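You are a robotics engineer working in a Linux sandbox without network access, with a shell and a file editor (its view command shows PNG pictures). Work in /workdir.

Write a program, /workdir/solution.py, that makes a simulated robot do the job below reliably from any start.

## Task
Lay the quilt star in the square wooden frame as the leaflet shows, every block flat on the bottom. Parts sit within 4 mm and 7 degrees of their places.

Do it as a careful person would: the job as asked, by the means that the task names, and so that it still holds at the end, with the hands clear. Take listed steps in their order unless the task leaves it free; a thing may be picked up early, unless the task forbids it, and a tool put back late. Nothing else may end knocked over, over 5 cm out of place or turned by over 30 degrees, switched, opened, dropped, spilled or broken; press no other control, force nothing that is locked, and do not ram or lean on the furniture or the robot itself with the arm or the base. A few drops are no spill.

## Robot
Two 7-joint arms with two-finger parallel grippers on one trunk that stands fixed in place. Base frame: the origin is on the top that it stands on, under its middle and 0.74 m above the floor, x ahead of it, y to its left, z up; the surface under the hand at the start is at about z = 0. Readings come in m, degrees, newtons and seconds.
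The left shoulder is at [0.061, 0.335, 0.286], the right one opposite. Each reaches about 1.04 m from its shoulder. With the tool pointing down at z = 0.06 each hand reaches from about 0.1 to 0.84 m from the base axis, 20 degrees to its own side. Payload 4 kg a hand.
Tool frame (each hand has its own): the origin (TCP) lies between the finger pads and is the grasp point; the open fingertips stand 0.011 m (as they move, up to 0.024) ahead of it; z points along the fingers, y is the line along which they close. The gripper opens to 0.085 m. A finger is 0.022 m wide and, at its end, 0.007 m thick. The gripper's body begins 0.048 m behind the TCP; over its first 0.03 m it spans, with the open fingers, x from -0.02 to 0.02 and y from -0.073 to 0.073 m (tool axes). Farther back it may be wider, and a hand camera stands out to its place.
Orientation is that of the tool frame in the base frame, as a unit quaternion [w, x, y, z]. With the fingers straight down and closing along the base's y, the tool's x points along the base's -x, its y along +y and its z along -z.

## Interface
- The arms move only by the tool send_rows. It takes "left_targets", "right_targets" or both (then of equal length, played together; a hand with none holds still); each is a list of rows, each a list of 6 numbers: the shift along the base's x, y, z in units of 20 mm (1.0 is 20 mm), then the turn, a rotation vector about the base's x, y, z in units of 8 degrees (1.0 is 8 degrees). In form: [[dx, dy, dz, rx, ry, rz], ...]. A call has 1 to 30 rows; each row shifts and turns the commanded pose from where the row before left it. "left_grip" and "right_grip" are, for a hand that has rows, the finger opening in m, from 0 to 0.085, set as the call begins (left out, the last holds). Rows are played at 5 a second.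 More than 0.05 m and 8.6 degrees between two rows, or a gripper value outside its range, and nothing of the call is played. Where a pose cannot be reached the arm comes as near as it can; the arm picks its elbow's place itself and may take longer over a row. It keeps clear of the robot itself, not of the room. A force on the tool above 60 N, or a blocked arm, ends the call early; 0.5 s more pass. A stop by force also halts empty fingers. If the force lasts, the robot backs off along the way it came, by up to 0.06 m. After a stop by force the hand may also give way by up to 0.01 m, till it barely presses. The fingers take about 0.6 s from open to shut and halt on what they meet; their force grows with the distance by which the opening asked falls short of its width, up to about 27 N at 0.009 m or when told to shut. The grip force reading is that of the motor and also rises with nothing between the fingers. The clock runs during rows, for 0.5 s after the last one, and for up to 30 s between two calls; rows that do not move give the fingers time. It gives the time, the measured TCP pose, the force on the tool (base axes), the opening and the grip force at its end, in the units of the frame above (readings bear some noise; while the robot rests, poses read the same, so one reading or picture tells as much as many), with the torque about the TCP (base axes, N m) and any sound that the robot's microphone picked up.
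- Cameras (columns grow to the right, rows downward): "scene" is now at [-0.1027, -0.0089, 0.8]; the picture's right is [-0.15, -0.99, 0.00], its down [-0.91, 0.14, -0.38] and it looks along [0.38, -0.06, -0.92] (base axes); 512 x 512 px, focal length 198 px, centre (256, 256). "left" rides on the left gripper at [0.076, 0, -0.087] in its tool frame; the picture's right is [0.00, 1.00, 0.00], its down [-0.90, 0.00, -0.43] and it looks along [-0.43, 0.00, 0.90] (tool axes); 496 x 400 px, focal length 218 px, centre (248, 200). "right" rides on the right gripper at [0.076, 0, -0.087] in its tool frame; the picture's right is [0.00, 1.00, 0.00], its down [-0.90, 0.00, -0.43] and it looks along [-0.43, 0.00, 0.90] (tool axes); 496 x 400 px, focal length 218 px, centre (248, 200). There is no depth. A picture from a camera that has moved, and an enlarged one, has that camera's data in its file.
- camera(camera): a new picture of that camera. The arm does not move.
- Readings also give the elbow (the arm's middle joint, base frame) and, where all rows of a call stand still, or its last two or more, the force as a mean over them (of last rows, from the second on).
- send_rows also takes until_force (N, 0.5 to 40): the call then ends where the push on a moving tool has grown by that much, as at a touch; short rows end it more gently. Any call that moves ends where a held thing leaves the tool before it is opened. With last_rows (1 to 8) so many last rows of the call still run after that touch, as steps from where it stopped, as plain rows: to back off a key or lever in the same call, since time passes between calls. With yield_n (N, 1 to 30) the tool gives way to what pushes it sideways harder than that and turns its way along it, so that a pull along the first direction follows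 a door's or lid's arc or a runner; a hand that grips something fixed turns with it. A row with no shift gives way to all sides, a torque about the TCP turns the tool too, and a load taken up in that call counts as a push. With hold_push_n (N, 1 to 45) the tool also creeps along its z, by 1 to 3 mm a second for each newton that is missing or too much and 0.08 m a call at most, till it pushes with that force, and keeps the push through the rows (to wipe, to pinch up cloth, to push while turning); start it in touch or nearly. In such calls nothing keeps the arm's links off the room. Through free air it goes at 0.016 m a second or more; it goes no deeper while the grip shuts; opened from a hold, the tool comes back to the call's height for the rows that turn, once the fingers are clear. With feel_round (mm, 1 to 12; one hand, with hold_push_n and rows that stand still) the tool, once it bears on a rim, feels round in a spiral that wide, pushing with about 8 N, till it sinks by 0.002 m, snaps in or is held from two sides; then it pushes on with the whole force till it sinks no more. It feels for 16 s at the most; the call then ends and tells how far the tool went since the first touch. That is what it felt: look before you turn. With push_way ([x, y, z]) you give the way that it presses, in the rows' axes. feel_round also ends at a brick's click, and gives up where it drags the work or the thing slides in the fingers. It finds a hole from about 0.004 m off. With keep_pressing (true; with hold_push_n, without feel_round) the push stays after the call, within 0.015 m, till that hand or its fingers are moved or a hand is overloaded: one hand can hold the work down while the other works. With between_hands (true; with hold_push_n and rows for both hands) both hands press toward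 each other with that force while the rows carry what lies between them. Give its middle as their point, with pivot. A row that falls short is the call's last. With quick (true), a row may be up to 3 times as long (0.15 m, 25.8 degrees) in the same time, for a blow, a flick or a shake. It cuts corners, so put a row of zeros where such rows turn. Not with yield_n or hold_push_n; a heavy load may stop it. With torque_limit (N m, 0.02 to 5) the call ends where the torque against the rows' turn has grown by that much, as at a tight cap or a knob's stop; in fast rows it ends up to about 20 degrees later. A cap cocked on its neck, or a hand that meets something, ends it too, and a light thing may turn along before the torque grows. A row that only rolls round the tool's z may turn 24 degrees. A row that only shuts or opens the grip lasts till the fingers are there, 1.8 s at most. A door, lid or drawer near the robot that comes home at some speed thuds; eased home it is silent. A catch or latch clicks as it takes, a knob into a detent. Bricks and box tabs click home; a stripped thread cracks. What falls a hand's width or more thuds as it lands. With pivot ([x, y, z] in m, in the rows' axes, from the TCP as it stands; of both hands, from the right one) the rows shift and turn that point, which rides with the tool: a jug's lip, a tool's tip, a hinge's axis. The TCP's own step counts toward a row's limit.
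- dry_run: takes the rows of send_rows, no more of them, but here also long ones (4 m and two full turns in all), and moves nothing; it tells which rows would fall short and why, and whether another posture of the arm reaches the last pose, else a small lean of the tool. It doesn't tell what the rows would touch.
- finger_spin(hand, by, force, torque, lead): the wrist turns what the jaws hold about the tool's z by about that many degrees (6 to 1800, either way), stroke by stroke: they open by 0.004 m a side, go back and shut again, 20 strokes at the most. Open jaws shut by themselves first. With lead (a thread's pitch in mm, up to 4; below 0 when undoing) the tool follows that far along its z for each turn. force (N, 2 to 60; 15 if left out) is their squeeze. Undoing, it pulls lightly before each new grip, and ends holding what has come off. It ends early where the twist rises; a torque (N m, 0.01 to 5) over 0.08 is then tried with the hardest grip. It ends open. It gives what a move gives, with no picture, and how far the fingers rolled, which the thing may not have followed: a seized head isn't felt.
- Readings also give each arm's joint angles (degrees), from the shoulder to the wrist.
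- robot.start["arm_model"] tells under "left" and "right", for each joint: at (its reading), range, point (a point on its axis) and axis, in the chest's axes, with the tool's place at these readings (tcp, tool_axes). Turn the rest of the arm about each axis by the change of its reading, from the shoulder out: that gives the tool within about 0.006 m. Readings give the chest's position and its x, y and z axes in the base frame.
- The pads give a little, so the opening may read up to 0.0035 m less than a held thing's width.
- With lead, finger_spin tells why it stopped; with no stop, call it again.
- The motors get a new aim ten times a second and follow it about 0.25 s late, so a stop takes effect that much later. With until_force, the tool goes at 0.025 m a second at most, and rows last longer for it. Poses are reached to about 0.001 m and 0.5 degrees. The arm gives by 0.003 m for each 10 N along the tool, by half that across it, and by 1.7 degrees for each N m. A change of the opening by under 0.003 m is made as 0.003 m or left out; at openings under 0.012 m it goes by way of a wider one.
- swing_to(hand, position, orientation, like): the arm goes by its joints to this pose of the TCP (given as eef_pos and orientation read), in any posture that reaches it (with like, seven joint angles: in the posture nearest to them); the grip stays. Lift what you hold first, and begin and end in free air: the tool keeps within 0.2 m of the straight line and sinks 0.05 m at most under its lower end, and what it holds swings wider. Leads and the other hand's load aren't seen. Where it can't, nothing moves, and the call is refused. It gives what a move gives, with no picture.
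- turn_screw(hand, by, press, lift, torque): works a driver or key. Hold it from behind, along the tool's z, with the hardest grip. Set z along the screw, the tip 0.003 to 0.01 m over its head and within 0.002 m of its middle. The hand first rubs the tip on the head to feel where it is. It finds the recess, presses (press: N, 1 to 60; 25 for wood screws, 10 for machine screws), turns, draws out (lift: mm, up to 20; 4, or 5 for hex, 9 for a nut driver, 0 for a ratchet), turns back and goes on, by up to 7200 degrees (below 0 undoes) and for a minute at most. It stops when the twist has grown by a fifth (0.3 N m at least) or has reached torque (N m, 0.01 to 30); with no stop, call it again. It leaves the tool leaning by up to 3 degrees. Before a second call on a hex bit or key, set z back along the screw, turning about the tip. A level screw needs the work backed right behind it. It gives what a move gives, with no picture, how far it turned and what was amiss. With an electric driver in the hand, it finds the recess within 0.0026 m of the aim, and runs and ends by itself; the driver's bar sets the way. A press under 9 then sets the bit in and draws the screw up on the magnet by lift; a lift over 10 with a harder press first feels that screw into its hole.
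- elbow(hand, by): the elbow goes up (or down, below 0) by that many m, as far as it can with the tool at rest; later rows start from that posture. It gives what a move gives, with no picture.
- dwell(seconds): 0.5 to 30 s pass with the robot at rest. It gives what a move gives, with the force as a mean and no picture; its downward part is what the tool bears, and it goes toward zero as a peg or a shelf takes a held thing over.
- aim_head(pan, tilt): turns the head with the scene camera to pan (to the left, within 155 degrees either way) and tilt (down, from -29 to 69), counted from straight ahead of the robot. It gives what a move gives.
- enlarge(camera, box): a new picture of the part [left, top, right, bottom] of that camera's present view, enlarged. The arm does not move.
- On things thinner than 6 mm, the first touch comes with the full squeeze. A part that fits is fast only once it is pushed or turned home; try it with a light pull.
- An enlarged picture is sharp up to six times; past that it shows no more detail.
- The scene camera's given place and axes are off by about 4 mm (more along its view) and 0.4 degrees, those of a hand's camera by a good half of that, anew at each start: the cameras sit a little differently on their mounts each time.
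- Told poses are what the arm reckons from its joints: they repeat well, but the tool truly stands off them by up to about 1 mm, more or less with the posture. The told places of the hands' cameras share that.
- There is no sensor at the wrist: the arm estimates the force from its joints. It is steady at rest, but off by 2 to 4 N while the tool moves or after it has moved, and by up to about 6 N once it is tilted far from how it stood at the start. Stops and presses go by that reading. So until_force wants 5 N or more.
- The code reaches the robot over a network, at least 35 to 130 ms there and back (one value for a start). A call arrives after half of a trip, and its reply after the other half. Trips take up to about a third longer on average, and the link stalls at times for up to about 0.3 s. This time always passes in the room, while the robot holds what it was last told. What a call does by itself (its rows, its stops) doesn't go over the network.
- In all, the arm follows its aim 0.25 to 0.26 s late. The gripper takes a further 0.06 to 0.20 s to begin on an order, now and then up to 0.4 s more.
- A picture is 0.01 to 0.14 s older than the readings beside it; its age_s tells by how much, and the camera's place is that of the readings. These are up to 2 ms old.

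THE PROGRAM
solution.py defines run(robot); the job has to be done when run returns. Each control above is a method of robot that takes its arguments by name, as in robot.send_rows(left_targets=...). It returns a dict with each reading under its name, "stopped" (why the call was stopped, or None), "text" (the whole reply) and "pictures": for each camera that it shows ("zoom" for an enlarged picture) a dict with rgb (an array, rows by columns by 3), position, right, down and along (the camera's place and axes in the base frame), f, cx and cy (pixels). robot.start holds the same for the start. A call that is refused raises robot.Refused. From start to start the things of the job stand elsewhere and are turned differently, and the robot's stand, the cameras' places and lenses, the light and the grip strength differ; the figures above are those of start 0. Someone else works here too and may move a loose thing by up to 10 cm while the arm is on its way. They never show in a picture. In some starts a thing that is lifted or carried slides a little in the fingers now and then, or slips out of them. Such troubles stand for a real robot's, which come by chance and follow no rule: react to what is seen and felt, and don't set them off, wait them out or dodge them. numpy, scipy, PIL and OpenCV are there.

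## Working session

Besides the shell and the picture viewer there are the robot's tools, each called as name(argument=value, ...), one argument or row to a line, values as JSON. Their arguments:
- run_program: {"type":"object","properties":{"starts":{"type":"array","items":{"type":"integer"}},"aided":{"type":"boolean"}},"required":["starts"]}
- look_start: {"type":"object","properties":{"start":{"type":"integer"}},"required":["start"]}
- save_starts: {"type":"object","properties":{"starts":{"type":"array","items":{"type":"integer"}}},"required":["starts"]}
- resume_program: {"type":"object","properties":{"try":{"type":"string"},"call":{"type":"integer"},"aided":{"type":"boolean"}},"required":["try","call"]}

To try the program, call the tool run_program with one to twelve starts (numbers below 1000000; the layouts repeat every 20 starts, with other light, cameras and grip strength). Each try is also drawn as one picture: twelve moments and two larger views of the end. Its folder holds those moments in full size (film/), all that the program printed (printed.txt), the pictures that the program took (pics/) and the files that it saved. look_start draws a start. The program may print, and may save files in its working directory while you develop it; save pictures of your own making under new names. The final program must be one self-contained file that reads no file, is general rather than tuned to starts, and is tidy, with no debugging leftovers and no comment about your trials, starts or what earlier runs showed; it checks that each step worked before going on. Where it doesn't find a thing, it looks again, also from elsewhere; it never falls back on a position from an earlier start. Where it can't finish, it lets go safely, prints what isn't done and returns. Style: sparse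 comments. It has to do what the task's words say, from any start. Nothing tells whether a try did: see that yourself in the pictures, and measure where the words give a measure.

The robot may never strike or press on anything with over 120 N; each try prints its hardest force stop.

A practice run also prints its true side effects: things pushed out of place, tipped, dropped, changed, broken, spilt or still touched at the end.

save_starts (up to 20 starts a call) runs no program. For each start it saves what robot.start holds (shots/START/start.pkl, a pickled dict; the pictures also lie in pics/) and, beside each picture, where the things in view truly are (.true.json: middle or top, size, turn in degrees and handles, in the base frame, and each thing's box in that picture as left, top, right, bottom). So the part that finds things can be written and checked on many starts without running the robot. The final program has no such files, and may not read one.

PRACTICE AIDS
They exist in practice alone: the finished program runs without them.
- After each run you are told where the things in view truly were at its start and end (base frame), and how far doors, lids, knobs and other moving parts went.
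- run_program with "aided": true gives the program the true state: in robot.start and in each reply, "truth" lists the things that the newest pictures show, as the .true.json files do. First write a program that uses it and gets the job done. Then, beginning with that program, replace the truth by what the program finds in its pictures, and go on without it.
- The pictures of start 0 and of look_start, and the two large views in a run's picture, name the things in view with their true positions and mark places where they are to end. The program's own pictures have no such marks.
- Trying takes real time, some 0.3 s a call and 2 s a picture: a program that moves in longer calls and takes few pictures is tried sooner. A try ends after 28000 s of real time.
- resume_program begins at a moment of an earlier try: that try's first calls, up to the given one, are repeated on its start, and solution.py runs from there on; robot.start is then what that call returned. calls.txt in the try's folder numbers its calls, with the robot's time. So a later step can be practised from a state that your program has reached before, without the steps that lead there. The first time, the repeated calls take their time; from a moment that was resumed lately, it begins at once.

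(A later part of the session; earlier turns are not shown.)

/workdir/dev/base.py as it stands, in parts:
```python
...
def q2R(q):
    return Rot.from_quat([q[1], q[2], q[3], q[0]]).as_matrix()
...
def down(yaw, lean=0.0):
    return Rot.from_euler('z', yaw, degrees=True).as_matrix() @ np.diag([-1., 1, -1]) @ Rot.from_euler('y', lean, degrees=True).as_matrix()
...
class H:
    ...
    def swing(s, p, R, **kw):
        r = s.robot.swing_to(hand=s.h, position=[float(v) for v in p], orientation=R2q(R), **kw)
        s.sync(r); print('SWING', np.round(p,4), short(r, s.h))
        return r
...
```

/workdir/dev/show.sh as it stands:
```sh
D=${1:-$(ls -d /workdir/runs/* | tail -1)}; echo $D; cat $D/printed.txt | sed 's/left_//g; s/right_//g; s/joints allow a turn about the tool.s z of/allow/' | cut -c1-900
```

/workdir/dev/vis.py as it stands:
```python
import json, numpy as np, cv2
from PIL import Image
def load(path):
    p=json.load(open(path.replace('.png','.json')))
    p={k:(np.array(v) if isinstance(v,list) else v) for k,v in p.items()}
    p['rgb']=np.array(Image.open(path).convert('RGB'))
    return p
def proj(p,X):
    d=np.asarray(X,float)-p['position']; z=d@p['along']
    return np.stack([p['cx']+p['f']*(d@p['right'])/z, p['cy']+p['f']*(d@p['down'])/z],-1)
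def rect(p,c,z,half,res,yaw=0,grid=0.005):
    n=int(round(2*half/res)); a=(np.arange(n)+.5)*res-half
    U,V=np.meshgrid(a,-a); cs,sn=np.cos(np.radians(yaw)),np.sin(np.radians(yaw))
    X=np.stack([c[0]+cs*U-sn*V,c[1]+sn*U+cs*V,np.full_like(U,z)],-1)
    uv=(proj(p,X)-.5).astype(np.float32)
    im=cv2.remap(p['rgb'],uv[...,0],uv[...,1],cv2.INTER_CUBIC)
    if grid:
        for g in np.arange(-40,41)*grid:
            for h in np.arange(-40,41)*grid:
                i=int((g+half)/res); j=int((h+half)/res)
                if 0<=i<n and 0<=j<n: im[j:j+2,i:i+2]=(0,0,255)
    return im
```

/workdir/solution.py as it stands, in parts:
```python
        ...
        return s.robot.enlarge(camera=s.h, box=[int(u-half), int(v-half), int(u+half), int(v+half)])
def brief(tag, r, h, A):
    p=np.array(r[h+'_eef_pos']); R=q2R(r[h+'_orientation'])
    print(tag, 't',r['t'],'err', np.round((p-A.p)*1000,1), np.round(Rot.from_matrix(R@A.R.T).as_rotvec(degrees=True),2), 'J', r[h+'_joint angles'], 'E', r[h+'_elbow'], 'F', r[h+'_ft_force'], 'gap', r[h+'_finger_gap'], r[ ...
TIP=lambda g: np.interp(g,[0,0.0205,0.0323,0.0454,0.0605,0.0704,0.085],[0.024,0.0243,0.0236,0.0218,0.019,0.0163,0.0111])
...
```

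run_program(
  starts=[0,1],
  aided=true,
)

```text
start 0: the program crashed; ended at 12 s after 2 calls; force stops 0; side effects: none; picture: runs/006_start0/film.png
truly, at the start (base frame, m): square wooden frame middle [0.336, -0.088, 0.011], turned 111.0 degrees; square block middle [0.211, 0.266, 0.015], turned -88.0 degrees; square block middle [0.287, 0.266, 0.015], turned -93.0 degrees; square block middle [0.363, 0.266, 0.015], turned -89.0 degrees; square block middle [0.44, 0.252, 0.015], turned -145.0 degrees; triangle block middle [0.199, -0.424, 0.015], turned -89.0 degrees; triangle block middle [0.27, -0.44, 0.015], turned 89.0 degrees; triangle block middle [0.351, -0.428, 0.015], turned -90.0 degrees; triangle block middle [0.426, -0.43, 0.015], turned -93.0 degrees; yellow diamond block middle [0.079, 0.08, 0.013], turned 68.0 degrees; yellow diamond block middle [0.281, 0.133, 0.019], turned 93.0 degrees; yellow diamond block middle [0.366, 0.139, 0.019], turned -101.0 degrees; yellow diamond block middle [0.439, 0.153, 0.019], turned -92.0 degrees; red diamond block middle [0.202, -0.307, 0.023], turned -89.0 degrees; red diamond block middle [0.283, -0.332, 0.023], turned -113.0 degrees; red diamond block middle [0.354, -0.311, 0.023], turned -90.0 degrees
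truly, at the end (base frame, m): square wooden frame middle [0.336, -0.088, 0.011], turned 111.0 degrees; square block middle [0.211, 0.266, 0.015], turned -88.0 degrees; square block middle [0.287, 0.266, 0.015], turned -93.0 degrees; square block middle [0.363, 0.266, 0.015], turned -89.0 degrees; square block middle [0.44, 0.252, 0.015], turned -145.0 degrees; triangle block middle [0.199, -0.424, 0.015], turned -89.0 degrees; triangle block middle [0.27, -0.44, 0.015], turned 89.0 degrees; triangle block middle [0.351, -0.428, 0.015], turned -90.0 degrees; triangle block middle [0.426, -0.43, 0.015], turned -93.0 degrees; yellow diamond block middle [0.079, 0.08, 0.013], turned 68.0 degrees; yellow diamond block middle [0.281, 0.133, 0.019], turned 93.0 degrees; yellow diamond block middle [0.366, 0.139, 0.019], turned -101.0 degrees; yellow diamond block middle [0.439, 0.153, 0.019], turned -92.0 degrees; red diamond block middle [0.202, -0.307, 0.023], turned -89.0 degrees; red diamond block middle [0.283, -0.332, 0.023], turned -113.0 degrees; red diamond block middle [0.354, -0.311, 0.023], turned -90.0 degrees
SWING [ 0.42 -0.3   0.25] t: 11.6 | right_eef_pos: [0.4198, -0.2999, 0.25] | right_orientation: [-0.002, 0.708, -0.706, 0.001] | right_ft_force: [-1.9, 0.4, 0.1] | right_moment: [0.0, -0.21, 0.12] | right_finger_gap: 0.0853 | right_gripper_force: 0.0 | right_joint angles: [-123.3, -51.5, -73.1, 104.2, -48.8, 93.8, -35.0] | right_elbow: [0.2349, -0.046, 0.5428]
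Traceback (most recent call last):
  File "solution.py", line 56, in run
    L.swing([0.42,0.3,0.25],down(-90),like=[0,25,0,85,0,70,90])
    ~~~~~~~^^^^^^^^^^^^^^^^^^^^^^^^^^^^^^^^^^^^^^^^^^^^^^^^^^^^
  File "solution.py", line 37, in swing
    r = s.robot.swing_to(hand=s.h, position=[float(v) for v in p], orientation=R2q(R), **kw)
Refused: it found no way there; nothing moved

start 1: the program crashed; ended at 10 s after 2 calls; force stops 0; side effects: none; picture: runs/006_start1/film.png
truly, at the start (base frame, m): square wooden frame middle [0.302, 0.046, 0.011], turned 176.0 degrees; square block middle [0.174, 0.296, 0.009], turned -133.0 degrees; square block middle [0.337, 0.366, 0.015], turned -93.0 degrees; square block middle [0.413, 0.366, 0.015], turned -89.0 degrees; square block middle [0.489, 0.366, 0.015], turned -92.0 degrees; triangle block middle [0.239, -0.303, 0.015], turned 139.0 degrees; triangle block middle [0.331, -0.319, 0.015], turned -40.0 degrees; triangle block middle [0.398, -0.324, 0.015], turned -86.0 degrees; triangle block middle [0.474, -0.32, 0.015], turned -89.0 degrees; yellow diamond block middle [0.172, 0.22, 0.013], turned -165.0 degrees; yellow diamond block middle [0.337, 0.253, 0.019], turned -93.0 degrees; yellow diamond block middle [0.413, 0.253, 0.019], turned -89.0 degrees; yellow diamond block middle [0.499, 0.214, 0.019], turned -56.0 degrees; red diamond block middle [0.24, -0.216, 0.023], turned -85.0 degrees; red diamond block middle [0.316, -0.212, 0.023], turned -90.0 degrees; red diamond block middle [0.405, -0.2, 0.023], turned 80.0 degrees
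truly, at the end (base frame, m): square wooden frame middle [0.302, 0.046, 0.011], turned 176.0 degrees; square block middle [0.174, 0.296, 0.009], turned -133.0 degrees; square block middle [0.337, 0.366, 0.015], turned -93.0 degrees; square block middle [0.413, 0.366, 0.015], turned -89.0 degrees; square block middle [0.489, 0.366, 0.015], turned -92.0 degrees; triangle block middle [0.239, -0.303, 0.015], turned 139.0 degrees; triangle block middle [0.331, -0.319, 0.015], turned -40.0 degrees; triangle block middle [0.398, -0.324, 0.015], turned -86.0 degrees; triangle block middle [0.474, -0.32, 0.015], turned -89.0 degrees; yellow diamond block middle [0.172, 0.22, 0.013], turned -165.0 degrees; yellow diamond block middle [0.337, 0.253, 0.019], turned -93.0 degrees; yellow diamond block middle [0.413, 0.253, 0.019], turned -89.0 degrees; yellow diamond block middle [0.499, 0.214, 0.019], turned -56.0 degrees; red diamond block middle [0.24, -0.216, 0.023], turned -85.0 degrees; red diamond block middle [0.316, -0.212, 0.023], turned -90.0 degrees; red diamond block middle [0.405, -0.2, 0.023], turned 80.0 degrees
SWING [ 0.42 -0.3   0.25] t: 9.4 | right_eef_pos: [0.42, -0.3005, 0.2504] | right_orientation: [0.001, -0.707, 0.707, 0.001] | right_ft_force: [0.3, 1.6, 0.6] | right_moment: [-0.25, 0.18, 0.13] | right_finger_gap: 0.0851 | right_gripper_force: 0.0 | right_joint angles: [-123.4, -50.8, -73.9, 104.0, -48.4, 93.4, -35.6] | right_elbow: [0.233, -0.049, 0.547]
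Traceback (most recent call last):
  File "solution.py", line 74, in run
    L.swing([0.42,0.3,0.25],down(-90),like=[0,25,0,85,0,70,90])
    ~~~~~~~^^^^^^^^^^^^^^^^^^^^^^^^^^^^^^^^^^^^^^^^^^^^^^^^^^^^
  File "solution.py", line 37, in swing
    r = s.robot.swing_to(hand=s.h, position=[float(v) for v in p], orientation=R2q(R), **kw)
Refused: it found no way there; nothing moved
```

```bash
cd /workdir; for d in runs/006* runs/007*; do sh dev/show.sh $d; done; ls runs/007*/pics | grep png | tr '\n' ' '
```

```text
runs/006_start0
SWING [ 0.42 -0.3   0.25] t: 11.6 | eef_pos: [0.4198, -0.2999, 0.25] | orientation: [-0.002, 0.708, -0.706, 0.001] | ft_force: [-1.9, 0.4, 0.1] | moment: [0.0, -0.21, 0.12] | finger_gap: 0.0853 | gripper_force: 0.0 | joint angles: [-123.3, -51.5, -73.1, 104.2, -48.8, 93.8, -35.0] | elbow: [0.2349, -0.046, 0.5428]
Traceback (most recent call last):
  File "solution.py", line 56, in run
    L.swing([0.42,0.3,0.25],down(-90),like=[0,25,0,85,0,70,90])
    ~~~~~~~^^^^^^^^^^^^^^^^^^^^^^^^^^^^^^^^^^^^^^^^^^^^^^^^^^^^
  File "solution.py", line 37, in swing
    r = s.robot.swing_to(hand=s.h, position=[float(v) for v in p], orientation=R2q(R), **kw)
Refused: it found no way there; nothing moved
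runs/006_start1
SWING [ 0.42 -0.3   0.25] t: 9.4 | eef_pos: [0.42, -0.3005, 0.2504] | orientation: [0.001, -0.707, 0.707, 0.001] | ft_force: [0.3, 1.6, 0.6] | moment: [-0.25, 0.18, 0.13] | finger_gap: 0.0851 | gripper_force: 0.0 | joint angles: [-123.4, -50.8, -73.9, 104.0, -48.4, 93.4, -35.6] | elbow: [0.233, -0.049, 0.547]
Traceback (most recent call last):
  File "solution.py", line 74, in run
    L.swing([0.42,0.3,0.25],down(-90),like=[0,25,0,85,0,70,90])
    ~~~~~~~^^^^^^^^^^^^^^^^^^^^^^^^^^^^^^^^^^^^^^^^^^^^^^^^^^^^
  File "solution.py", line 37, in swing
    r = s.robot.swing_to(hand=s.h, position=[float(v) for v in p], orientation=R2q(R), **kw)
Refused: it found no way there; nothing moved
runs/007*cat: 'runs/007*/printed.txt': No such file or directory
ls: cannot access 'runs/007*/pics': No such file or directory
```

```bash
cd /workdir; python3 - <<'EOF'
import pickle,numpy as np
from scipy.spatial.transform import Rotation as Rot
np.set_printoptions(precision=4,suppress=True)
for s in (0,1):
  d=pickle.load(open(f'shots/{s}/start.pkl','rb'))
  for h in ('left','right'):
    m=d['arm_model'][h]
    R=np.eye(3);t=np.zeros(3)
    print(s,h)
    for i in range(7):
        a=np.array(m['axis'][i]);p=np.array(m['point'][i])
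        print('  ',R@p+t,R@a)
        Ri=Rot.from_rotvec(a/np.linalg.norm(a)*np.radians(-m['at'][i])).as_matrix()
        t=t+R@(p-Ri@p);R=R@Ri
    print('  tcp',R@np.array(m['tcp'])+t,(R@np.array(m['tool_axes']).T).T.ravel())
EOF
```

```text
0 left
   [ 0.06    0.33   -0.1283] [ 0.  0. -1.]
   [0.06   0.3353 0.    ] [0. 1. 0.]
   [0.06   0.3418 0.2104] [0.0001 0.0001 1.    ]
   [0.06   0.3354 0.4207] [-0.      1.0001 -0.    ]
   [0.0599 0.329  0.6293] [0. 0. 1.]
   [0.0599 0.3289 0.7352] [ 0.  1. -0.]
   [0.0599 0.3287 0.9027] [ 0.0001 -0.      1.    ]
  tcp [0.0599 0.3286 1.0447] [-1.     -0.      0.0001  0.     -1.     -0.      0.0001 -0.      1.    ]
0 right
   [ 0.06   -0.33   -0.1283] [0. 0. 1.]
   [ 0.06   -0.3354  0.    ] [-0.0001  1.      0.    ]
   [ 0.06   -0.3417  0.2105] [-0.  0. -1.]
   [ 0.0601 -0.3354  0.4208] [-0.0002  1.      0.    ]
   [ 0.0601 -0.329   0.6292] [ 0.0001  0.     -1.    ]
   [ 0.0601 -0.3288  0.7351] [-0.0002  1.      0.0001]
   [ 0.06   -0.3286  0.9026] [ 0.0001  0.0001 -1.    ]
  tcp [ 0.0601 -0.3285  1.0446] [-1.     -0.0002 -0.0001  0.0002 -1.     -0.0001 -0.0001 -0.0001  1.    ]
1 left
   [ 0.06    0.33   -0.1283] [ 0.  0. -1.]
   [0.06   0.3354 0.    ] [0. 1. 0.]
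   [0.06   0.3417 0.2104] [-0.0001  0.      1.    ]
   [0.06   0.3354 0.4208] [-0.0001  1.     -0.0001]
   [0.06   0.329  0.6293] [-0. -0.  1.]
   [0.06   0.3288 0.7351] [-0.0002  1.     -0.    ]
   [0.06   0.3287 0.9026] [-0.  0.  1.]
  tcp [0.0601 0.3287 1.0446] [-1.     -0.0001 -0.      0.0001 -1.      0.     -0.      0.      1.    ]
1 right
   [ 0.06   -0.33   -0.1283] [0. 0. 1.]
   [ 0.06   -0.3354  0.    ] [0. 1. 0.]
   [ 0.0599 -0.3418  0.2104] [-0.0001 -0.     -1.    ]
   [ 0.06   -0.3354  0.4208] [-0.  1.  0.]
   [ 0.0599 -0.3291  0.6293] [-0. -0. -1.]
   [ 0.0599 -0.3288  0.7352] [0.0001 1.     0.    ]
   [ 0.0599 -0.3287  0.9027] [ 0. -0. -1.]
  tcp [ 0.0599 -0.3287  1.0447] [-1.      0.0002 -0.     -0.0002 -1.      0.     -0.      0.      1.    ]
```

View /workdir/shots/0/pics/000_scene.png

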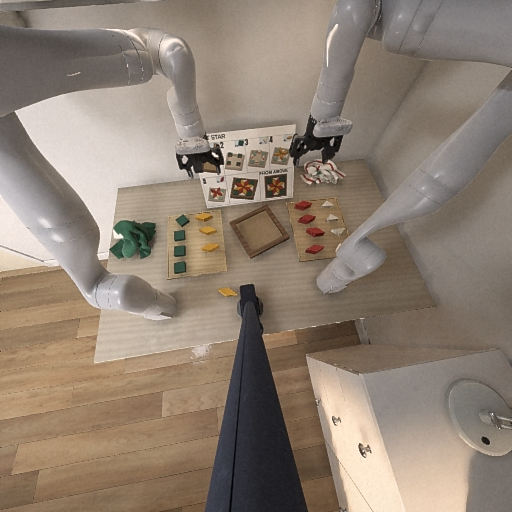

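```bash
cd /workdir; python3 - <<'EOF'
import sys; sys.path.insert(0,'dev')
from vis import *
ims=[]
for s in (0,1,2,7,9,12,13,17,19):
    p=load(f'shots/{s}/pics/000_scene.png')
    im=rect(p,[0.3,-0.1],0.0,0.9,0.003,-90,0.1)[80:480].copy()
    for y in (-0.8,-0.7,-0.6,-0.5,0): cv2.putText(im,str(y),(int((0.8-y)/0.003)-12,12),0,0.35,(255,0,0),1)
    for x in (0,0.3,0.5,0.7): cv2.putText(im,str(x),(0,int((1.2-x)/0.003)-80+4),0,0.35,(255,0,0),1)
    cv2.putText(im,str(s),(5,390),0,0.7,(255,0,0),2)
    ims.append(im)
Image.fromarray(np.vstack([np.hstack(ims[i:i+3]) for i in (0,3,6)])).save('dev/a.png')
EOF
```

```text
(no output)
```

View /workdir/dev/a.png

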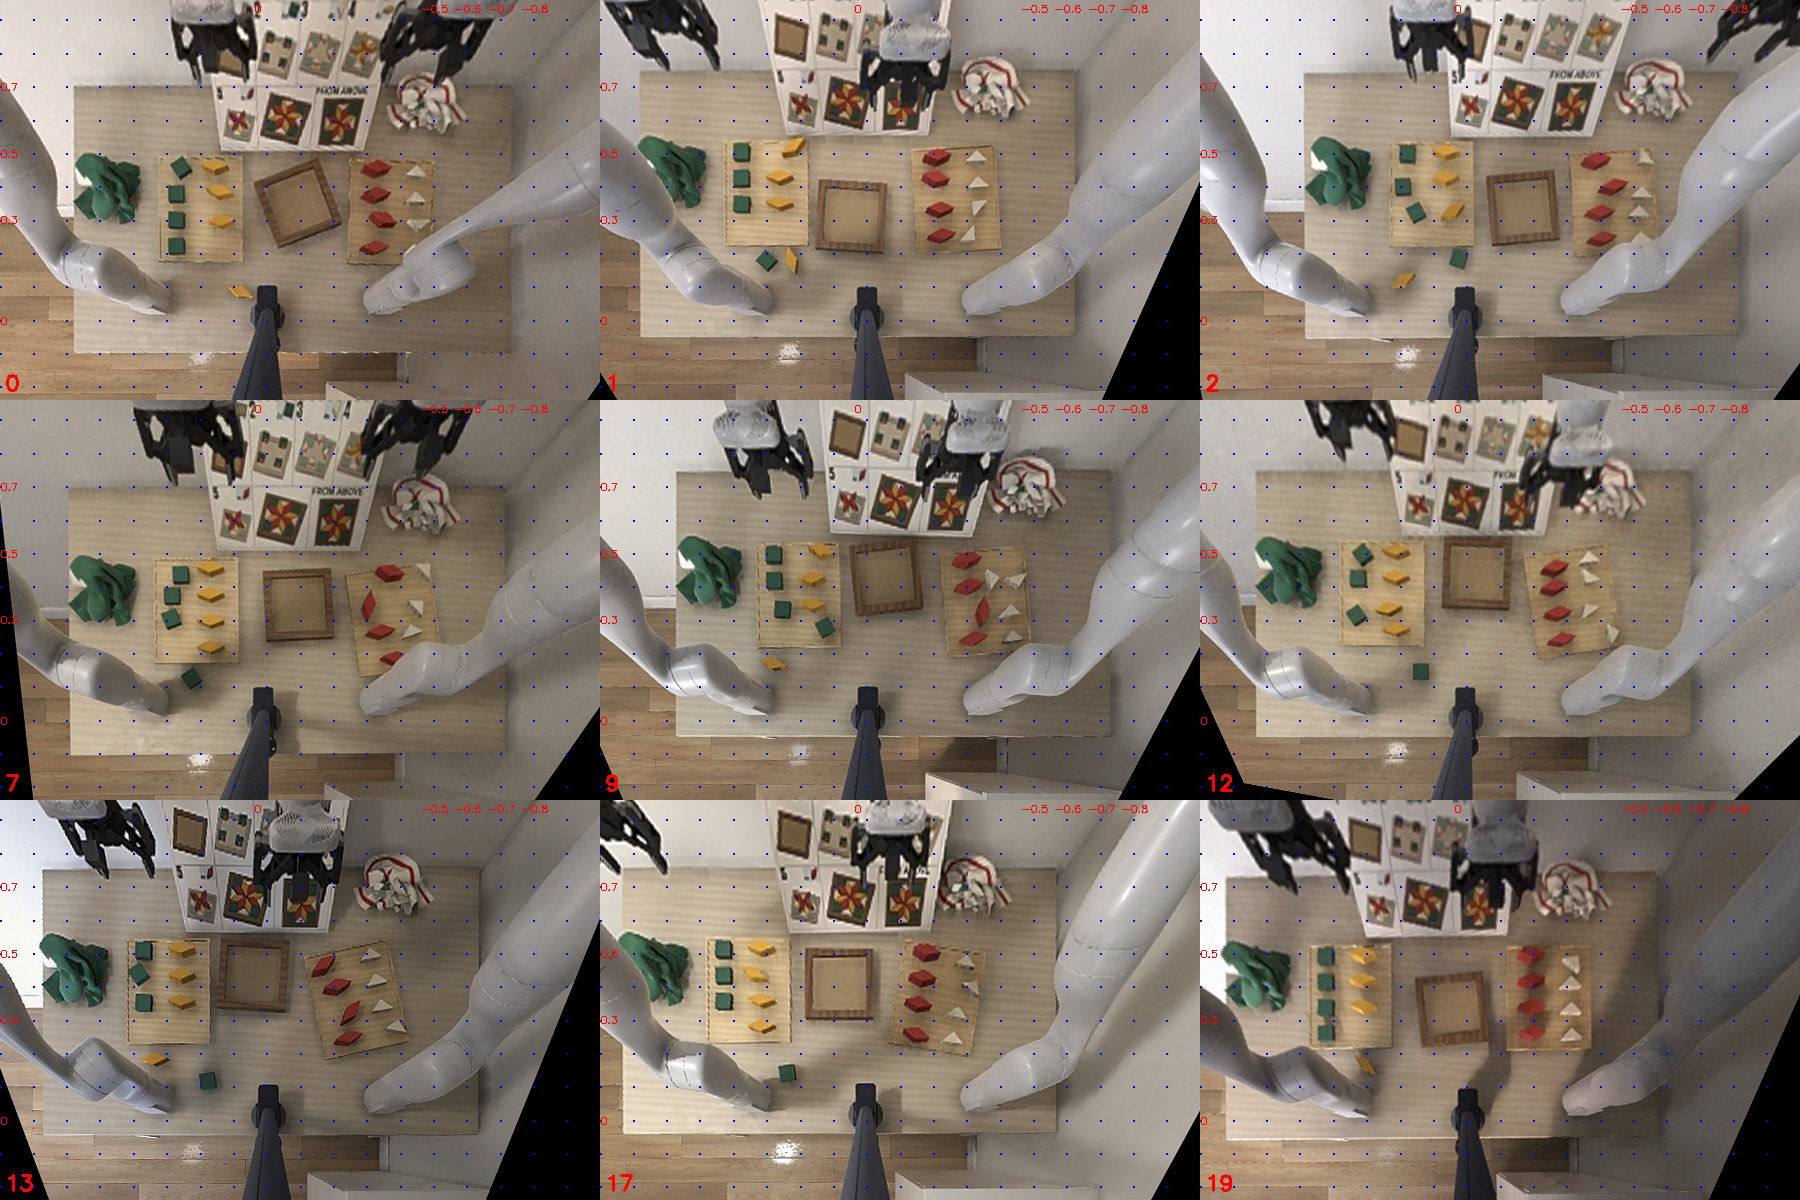

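```bash
cd /workdir; cat >> dev/base.py <<'EOF'

def Rz(a):
    c, s = np.cos(a), np.sin(a); return np.array([[c,-s,0],[s,c,0],[0,0,1.]])
def Ry(a):
    c, s = np.cos(a), np.sin(a); return np.array([[c,0,s],[0,1.,0],[-s,0,c]])
L1, L2, L3 = 0.4208, 0.3143, 0.3095
SIGN = {'left': np.array([-1,1,1,1,1,1,1]), 'right': np.array([1,1,-1,1,-1,1,-1])}
SH = {'left': np.array([0.06,0.33,0.2859]), 'right': np.array([0.06,-0.33,0.2859])}
def ik(h, p, R, sw=0.0):
    S = SH[h]; W = np.array(p) - L3*R[:,2]; d = np.linalg.norm(W-S); u = (W-S)/d
    a = (L1**2+d*d-L2**2)/(2*d); r = np.sqrt(max(L1**2-a*a,1e-9))
    up = np.array([0,0,1.])-u[2]*u; up /= np.linalg.norm(up); left = np.cross(up,u)
    E = S + a*u + r*(np.cos(np.radians(sw))*up+np.sin(np.radians(sw))*left)
    e = E-S; t1 = np.arctan2(e[1],e[0]); t2 = np.arccos(e[2]/np.linalg.norm(e))
    M = Rz(t1)@Ry(t2); f = M.T@(W-E); t3 = np.arctan2(f[1],f[0]); t4 = np.arccos(f[2]/np.linalg.norm(f))
    M = M@Rz(t3)@Ry(t4); z = M.T@R[:,2]; t5 = np.arctan2(z[1],z[0]); t6 = np.arccos(np.clip(z[2],-1,1))
    M = M@Rz(t5)@Ry(t6); x = -M.T@R[:,0]; t7 = np.arctan2(x[1],x[0])
    return [float(v) for v in np.degrees([t1,t2,t3,t4,t5,t6,t7])*SIGN[h]]
def swivel(h, r):
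    S = SH[h]; W = np.array(r[h+'_eef_pos']) - L3*q2R(r[h+'_orientation'])[:,2]; u = (W-S)/np.linalg.norm(W-S)
    up = np.array([0,0,1.])-u[2]*u; up /= np.linalg.norm(up); left = np.cross(up,u); e = np.array(r[h+'_elbow'])-S
    return round(float(np.degrees(np.arctan2(e@left,e@up))),1)
EOF
python3 - <<'EOF'
s=open('/workdir/solution.py').read()
s=open('/workdir/dev/base.py').read()+s[s.index('def brief'):]
s=s.replace("like=[0,25,0,85,0,70,90])\n        L.swing([0.42,0.3,0.25],down(-90),like=[0,25,0,85,0,70,90])","like=ik('right',[0.42,-0.3,0.25],down(90)))\n        L.swing([0.42,0.3,0.25],down(-90),like=ik('left',[0.42,0.3,0.25],down(-90)))")
s=s.replace("'E', r[h+'_elbow']","'sw', swivel(h,r)")
open('/workdir/solution.py','w').write(s)
exec(open('/workdir/dev/base.py').read())
print(np.round(ik('right',[0.42,-0.3,0.25],down(90))),np.round(ik('left',[0.42,0.3,0.25],down(-90))), np.round(ik('left',[0.3017, 0.0453, 0.0251],down(-4),33)))
EOF
```

```text
[  5.  11.  -0. 105.   0.  64. -95.] [  5.  11.  -0. 105.   0.  64. -95.] [ 17.  47. -48. 120.  57.  40.  80.]
```

run_program(
  starts=[0,1],
  aided=true,
)

```text
start 0: the program ran to its end; ended at 107 s after 58 calls; force stops 0; side effects: none; picture: runs/007_start0/film.png
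truly, at the start (base frame, m): square wooden frame middle [0.336, -0.088, 0.011], turned 111.0 degrees; square block middle [0.211, 0.266, 0.015], turned -88.0 degrees; square block middle [0.287, 0.266, 0.015], turned -93.0 degrees; square block middle [0.363, 0.266, 0.015], turned -89.0 degrees; square block middle [0.44, 0.252, 0.015], turned -145.0 degrees; triangle block middle [0.199, -0.424, 0.015], turned -89.0 degrees; triangle block middle [0.27, -0.44, 0.015], turned 89.0 degrees; triangle block middle [0.351, -0.428, 0.015], turned -90.0 degrees; triangle block middle [0.426, -0.43, 0.015], turned -93.0 degrees; yellow diamond block middle [0.079, 0.08, 0.013], turned 68.0 degrees; yellow diamond block middle [0.281, 0.133, 0.019], turned 93.0 degrees; yellow diamond block middle [0.366, 0.139, 0.019], turned -101.0 degrees; yellow diamond block middle [0.439, 0.153, 0.019], turned -92.0 degrees; red diamond block middle [0.202, -0.307, 0.023], turned -89.0 degrees; red diamond block middle [0.283, -0.332, 0.023], turned -113.0 degrees; red diamond block middle [0.354, -0.311, 0.023], turned -90.0 degrees
truly, at the end (base frame, m): square wooden frame middle [0.336, -0.088, 0.011], turned 111.0 degrees; square block middle [0.211, 0.266, 0.015], turned -88.0 degrees; square block middle [0.287, 0.266, 0.015], turned -93.0 degrees; square block middle [0.363, 0.266, 0.015], turned -89.0 degrees; square block middle [0.44, 0.252, 0.015], turned -145.0 degrees; triangle block middle [0.199, -0.424, 0.015], turned -89.0 degrees; triangle block middle [0.27, -0.44, 0.015], turned 89.0 degrees; triangle block middle [0.351, -0.428, 0.015], turned -90.0 degrees; triangle block middle [0.426, -0.43, 0.015], turned -93.0 degrees; yellow diamond block middle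 [0.079, 0.08, 0.013], turned 68.0 degrees; yellow diamond block middle [0.281, 0.133, 0.019], turned 93.0 degrees; yellow diamond block middle [0.366, 0.139, 0.019], turned -101.0 degrees; yellow diamond block middle [0.439, 0.153, 0.019], turned -92.0 degrees; red diamond block middle [0.202, -0.307, 0.023], turned -89.0 degrees; red diamond block middle [0.283, -0.332, 0.023], turned -113.0 degrees; red diamond block middle [0.354, -0.311, 0.023], turned -90.0 degrees
41.2, -33.1, 99.2, 28.5, 48.3, -49.0] sw 22.9 F [-0.1, -0.1, -1.7] gap 0.0853 0.1 None
tiny yaw t 78.7 err [ 0.1  0.2 -0.1] [ 0.06  0.22 -0.15] J [33.1, 41.2, -32.9, 99.2, 28.4, 48.2, -49.4] sw 22.6 F [-0.5, -0.4, -1.6] gap 0.0853 0.1 None
tiny yaw t 79.5 err [0.1 0.2 0.1] [-0.08  0.14 -0.35] J [33.1, 41.2, -32.9, 99.2, 28.4, 48.2, -49.4] sw 22.8 F [-0.5, -0.5, -1.7] gap 0.0853 0.1 None
tiny yaw t 80.2 err [0.1 0.2 0. ] [-0.08  0.14 -0.55] J [33.1, 41.2, -32.9, 99.2, 28.4, 48.2, -49.4] sw 22.7 F [-0.5, -0.4, -1.6] gap 0.0853 0.0 None
tiny yaw t 81.0 err [ 0.1  0.2 -0.1] [ 0.03  0.11 -0.16] J [33.2, 41.2, -32.8, 99.2, 28.3, 48.2, -49.8] sw 22.6 F [0.9, -1.5, -0.7] gap 0.0853 0.1 None
20mm z t 82.3 err [0.2 0.2 0.6] [ 0.03  0.11 -0.16] J [32.4, 39.3, -33.8, 98.1, 26.8, 51.0, -48.5] sw 22.6 F [1.1, 0.3, -0.6] gap 0.0853 0.1 None
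20mm z t 83.7 err [-0.3  0.3 -0.4] [ 0.06  0.22 -0.16] J [33.4, 41.1, -32.4, 99.2, 28.0, 48.1, -49.6] sw 22.3 F [0.5, 0.9, -1.1] gap 0.0853 0.0 None
20mm z t 85.1 err [ 0.4 -0.3  0.5] [ 0.03  0.11 -0.16] J [32.7, 39.2, -33.5, 98.0, 26.5, 50.9, -48.4] sw 22.3 F [1.6, -0.1, -1.0] gap 0.0853 0.0 None
20mm z t 86.4 err [ 0.2  0.1 -0.2] [ 0.06  0.22 -0.16] J [33.5, 41.1, -32.1, 99.1, 27.7, 48.1, -49.3] sw 22.2 F [1.0, 0.0, -1.0] gap 0.0853 0.0 None
20mm z t 87.8 err [0.5 0.2 0.1] [ 0.03  0.11 -0.16] J [32.8, 39.2, -33.2, 98.0, 26.3, 50.8, -48.1] sw 22.2 F [0.3, 1.0, -1.2] gap 0.0853 0.1 None
20mm z t 89.2 err [ 0.2  0.4 -0.1] [ 0.06  0.22 -0.16] J [33.0, 41.3, -32.9, 99.1, 28.4, 48.3, -49.9] sw 22.9 F [-0.8, -0.4, -1.5] gap 0.0853 0.0 None
20mm z slow t 92.1 err [0.5 0.4 1. ] [ 0.03  0.11 -0.16] J [32.3, 39.3, -34.0, 98.1, 26.9, 51.1, -48.6] sw 22.7 F [-0.1, 0.1, 0.1] gap 0.0853 0.1 None
20mm z slow t 95.1 err [ 0.5  0.2 -0.3] [ 0.06  0.22 -0.16] J [33.2, 41.2, -32.6, 99.1, 28.2, 48.2, -49.6] sw 22.5 F [0.9, 0.5, -0.2] gap 0.0853 0.0 None
20mm z slow t 98.1 err [0.2 0.1 0.5] [ 0.03  0.11 -0.16] J [32.5, 39.2, -33.7, 98.1, 26.6, 51.0, -48.4] sw 22.6 F [1.0, 0.0, -1.7] gap 0.0853 0.0 None
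20mm z slow t 101.0 err [-0.3 -0.  -0.5] [ 0.06  0.22 -0.16] J [33.5, 41.1, -32.3, 99.2, 27.9, 48.1, -49.5] sw 22.3 F [1.2, 1.1, 0.8] gap 0.0853 0.0 None
20mm z slow t 104.0 err [ 0.2 -0.2  0.9] [ 0.03  0.11 -0.16] J [32.7, 39.1, -33.3, 98.0, 26.3, 50.9, -48.2] sw 22.3 F [2.1, -0.8, 0.5] gap 0.0853 0.2 None
20mm z slow t 107.0 err [0.5 0.1 0.2] [ 0.06  0.22 -0.16] J [33.6, 41.0, -32.0, 99.1, 27.6, 48.1, -49.1] sw 21.9 F [0.1, 0.0, -0.9] gap 0.0853 0.0 None

start 1: the program ran to its end; ended at 76 s after 71 calls; force stops 0; side effects: none; picture: runs/007_start1/film.png
truly, at the start (base frame, m): square wooden frame middle [0.302, 0.046, 0.011], turned 176.0 degrees; square block middle [0.174, 0.296, 0.009], turned -133.0 degrees; square block middle [0.337, 0.366, 0.015], turned -93.0 degrees; square block middle [0.413, 0.366, 0.015], turned -89.0 degrees; square block middle [0.489, 0.366, 0.015], turned -92.0 degrees; triangle block middle [0.239, -0.303, 0.015], turned 139.0 degrees; triangle block middle [0.331, -0.319, 0.015], turned -40.0 degrees; triangle block middle [0.398, -0.324, 0.015], turned -86.0 degrees; triangle block middle [0.474, -0.32, 0.015], turned -89.0 degrees; yellow diamond block middle [0.172, 0.22, 0.013], turned -165.0 degrees; yellow diamond block middle [0.337, 0.253, 0.019], turned -93.0 degrees; yellow diamond block middle [0.413, 0.253, 0.019], turned -89.0 degrees; yellow diamond block middle [0.499, 0.214, 0.019], turned -56.0 degrees; red diamond block middle [0.24, -0.216, 0.023], turned -85.0 degrees; red diamond block middle [0.316, -0.212, 0.023], turned -90.0 degrees; red diamond block middle [0.405, -0.2, 0.023], turned 80.0 degrees
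truly, at the end (base frame, m): square wooden frame middle [0.302, 0.046, 0.011], turned 176.0 degrees; square block middle [0.174, 0.296, 0.009], turned -133.0 degrees; square block middle [0.337, 0.366, 0.015], turned -93.0 degrees; square block middle [0.413, 0.366, 0.015], turned -89.0 degrees; triangle block middle [0.239, -0.303, 0.015], turned 139.0 degrees; triangle block middle [0.331, -0.319, 0.015], turned -40.0 degrees; triangle block middle [0.399, -0.324, 0.015], turned -86.0 degrees; triangle block middle [0.474, -0.32, 0.015], turned -89.0 degrees; yellow diamond block middle [0.172, 0.22, 0.013], turned -165.0 degrees; yellow diamond block middle [0.338, 0.253, 0.019], turned -93.0 degrees; yellow diamond block middle [0.413, 0.253, 0.019], turned -89.0 degrees; yellow diamond block middle [0.499, 0.214, 0.019], turned -56.0 degrees; red diamond block middle [0.24, -0.216, 0.023], turned -85.0 degrees; red diamond block middle [0.316, -0.212, 0.023], turned -90.0 degrees; red diamond block middle [0.405, -0.2, 0.023], turned 80.0 degrees; red diamond block middle [0.468, -0.203, 0.023], turned -89.0 degrees
.8, 126.5, -1.8, 21.6, -85.3] sw -0.1 F [-0.2, 0.4, 0.2] gap 0.0317 28.3 None
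up t 54.4 err [-0.1 -0.1  0.5] [-0.25  0.07 -0.11] J [3.1, 24.6, 2.7, 124.2, -1.6, 31.4, -85.4] sw 0.0 F [0.2, 0.5, -0.5] gap 0.0317 29.2 None
put t 56.4 err [ 0.1  0.2 -0.4] [-0.17  0.16 -0.11] J [2.8, 30.7, 2.4, 126.1, -2.4, 23.4, -84.6] sw 0.1 F [1.6, 0.8, 0.5] gap 0.0317 28.8 None
put t 59.0 err [0. 0. 0.] [0. 0. 0.] J [2.8, 32.2, 2.3, 126.4, -2.7, 21.6, -84.4] sw 0.2 F [0.5, -0.2, 1.0] gap 0.0317 28.5 stopped in row 9 (right hand): the force on the tool changed by as much as was asked; the commanded pose now lies on the row's line, as far along as the tool got
open t 60.0 err [ 0.   0.  -0.1] [0. 0. 0.] J [2.8, 32.2, 2.3, 126.4, -2.7, 21.6, -84.4] sw 0.2 F [0.6, -0.3, 0.5] gap 0.0403 0.1 None
up t 61.2 err [-0.9  0.1  0.2] [-0.   -0.   -0.08] J [4.3, 20.4, 4.1, 122.4, -1.9, 37.3, -85.1] sw 0.5 F [-0.3, 0.1, 0.0] gap 0.0403 0.1 None
over t 63.0 err [-0.9  1.  -0.4] [0.23 0.11 0.25] J [20.9, 23.5, 0.7, 117.0, -0.9, 39.5, -96.8] sw -0.9 F [0.6, -0.7, 0.2] gap 0.0435 0.1 None
{'name': 'red diamond block', 'centre': [0.405, -0.2, 0.023], 'size': [0.079, 0.035, 0.033], 'yaw': 80.0, 'tilt': 0, 'foot_top_z': [0.006, 0.039]}
down t 64.3 err [-0.6  0.6 -0.8] [0.39 0.12 0.  ] J [19.8, 29.1, -0.6, 119.5, -0.2, 31.4, -97.7] sw -1.5 F [0.7, 1.0, 1.1] gap 0.0435 0.0 None
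down t 65.7 err [-0.2  0.7 -0.2] [0.39 0.12 0.16] J [19.9, 31.8, -0.4, 120.4, -0.3, 27.8, -97.4] sw -1.5 F [0.2, 0.4, -0.1] gap 0.0435 0.1 None
grip t 66.9 err [-0.2  0.8 -0.1] [ 0.41 -0.04  0.16] J [19.9, 31.7, -0.4, 120.4, -0.3, 27.8, -97.5] sw -1.5 F [0.4, 0.1, 0.0] gap 0.032 28.7 None
up t 68.6 err [-1.   0.3  0.2] [0.39 0.12 0.16] J [20.2, 25.0, -0.1, 118.0, -0.5, 37.0, -97.2] sw -1.2 F [-0.4, -0.6, -1.9] gap 0.032 29.0 None
put t 70.8 err [-0.9  0.4 -0.7] [0.39 0.12 0.16] J [20.3, 30.4, 0.1, 120.1, -0.9, 29.5, -96.9] sw -1.0 F [0.6, -0.5, -0.1] gap 0.032 28.8 None
put t 73.3 err [0. 0. 0.] [0. 0. 0.] J [20.4, 31.7, 0.2, 120.4, -1.0, 27.8, -96.7] sw -1.1 F [-1.0, 0.5, -0.6] gap 0.032 29.4 stopped in row 9 (right hand): the force on the tool changed by as much as was asked; the commanded pose now lies on the row's line, as far along as the tool got
open t 74.8 err [0.1 0.  0. ] [0. 0. 0.] J [20.4, 31.7, 0.2, 120.4, -1.0, 27.8, -96.7] sw -1.1 F [-0.7, 0.5, -0.9] gap 0.04 0.1 None
up t 76.0 err [-0.3 -0.7  0.3] [ 0.02 -0.16 -0.  ] J [20.7, 23.4, 0.8, 117.0, -1.1, 39.5, -96.6] sw -0.8 F [1.8, 0.2, -0.6] gap 0.04 0.1 None
```

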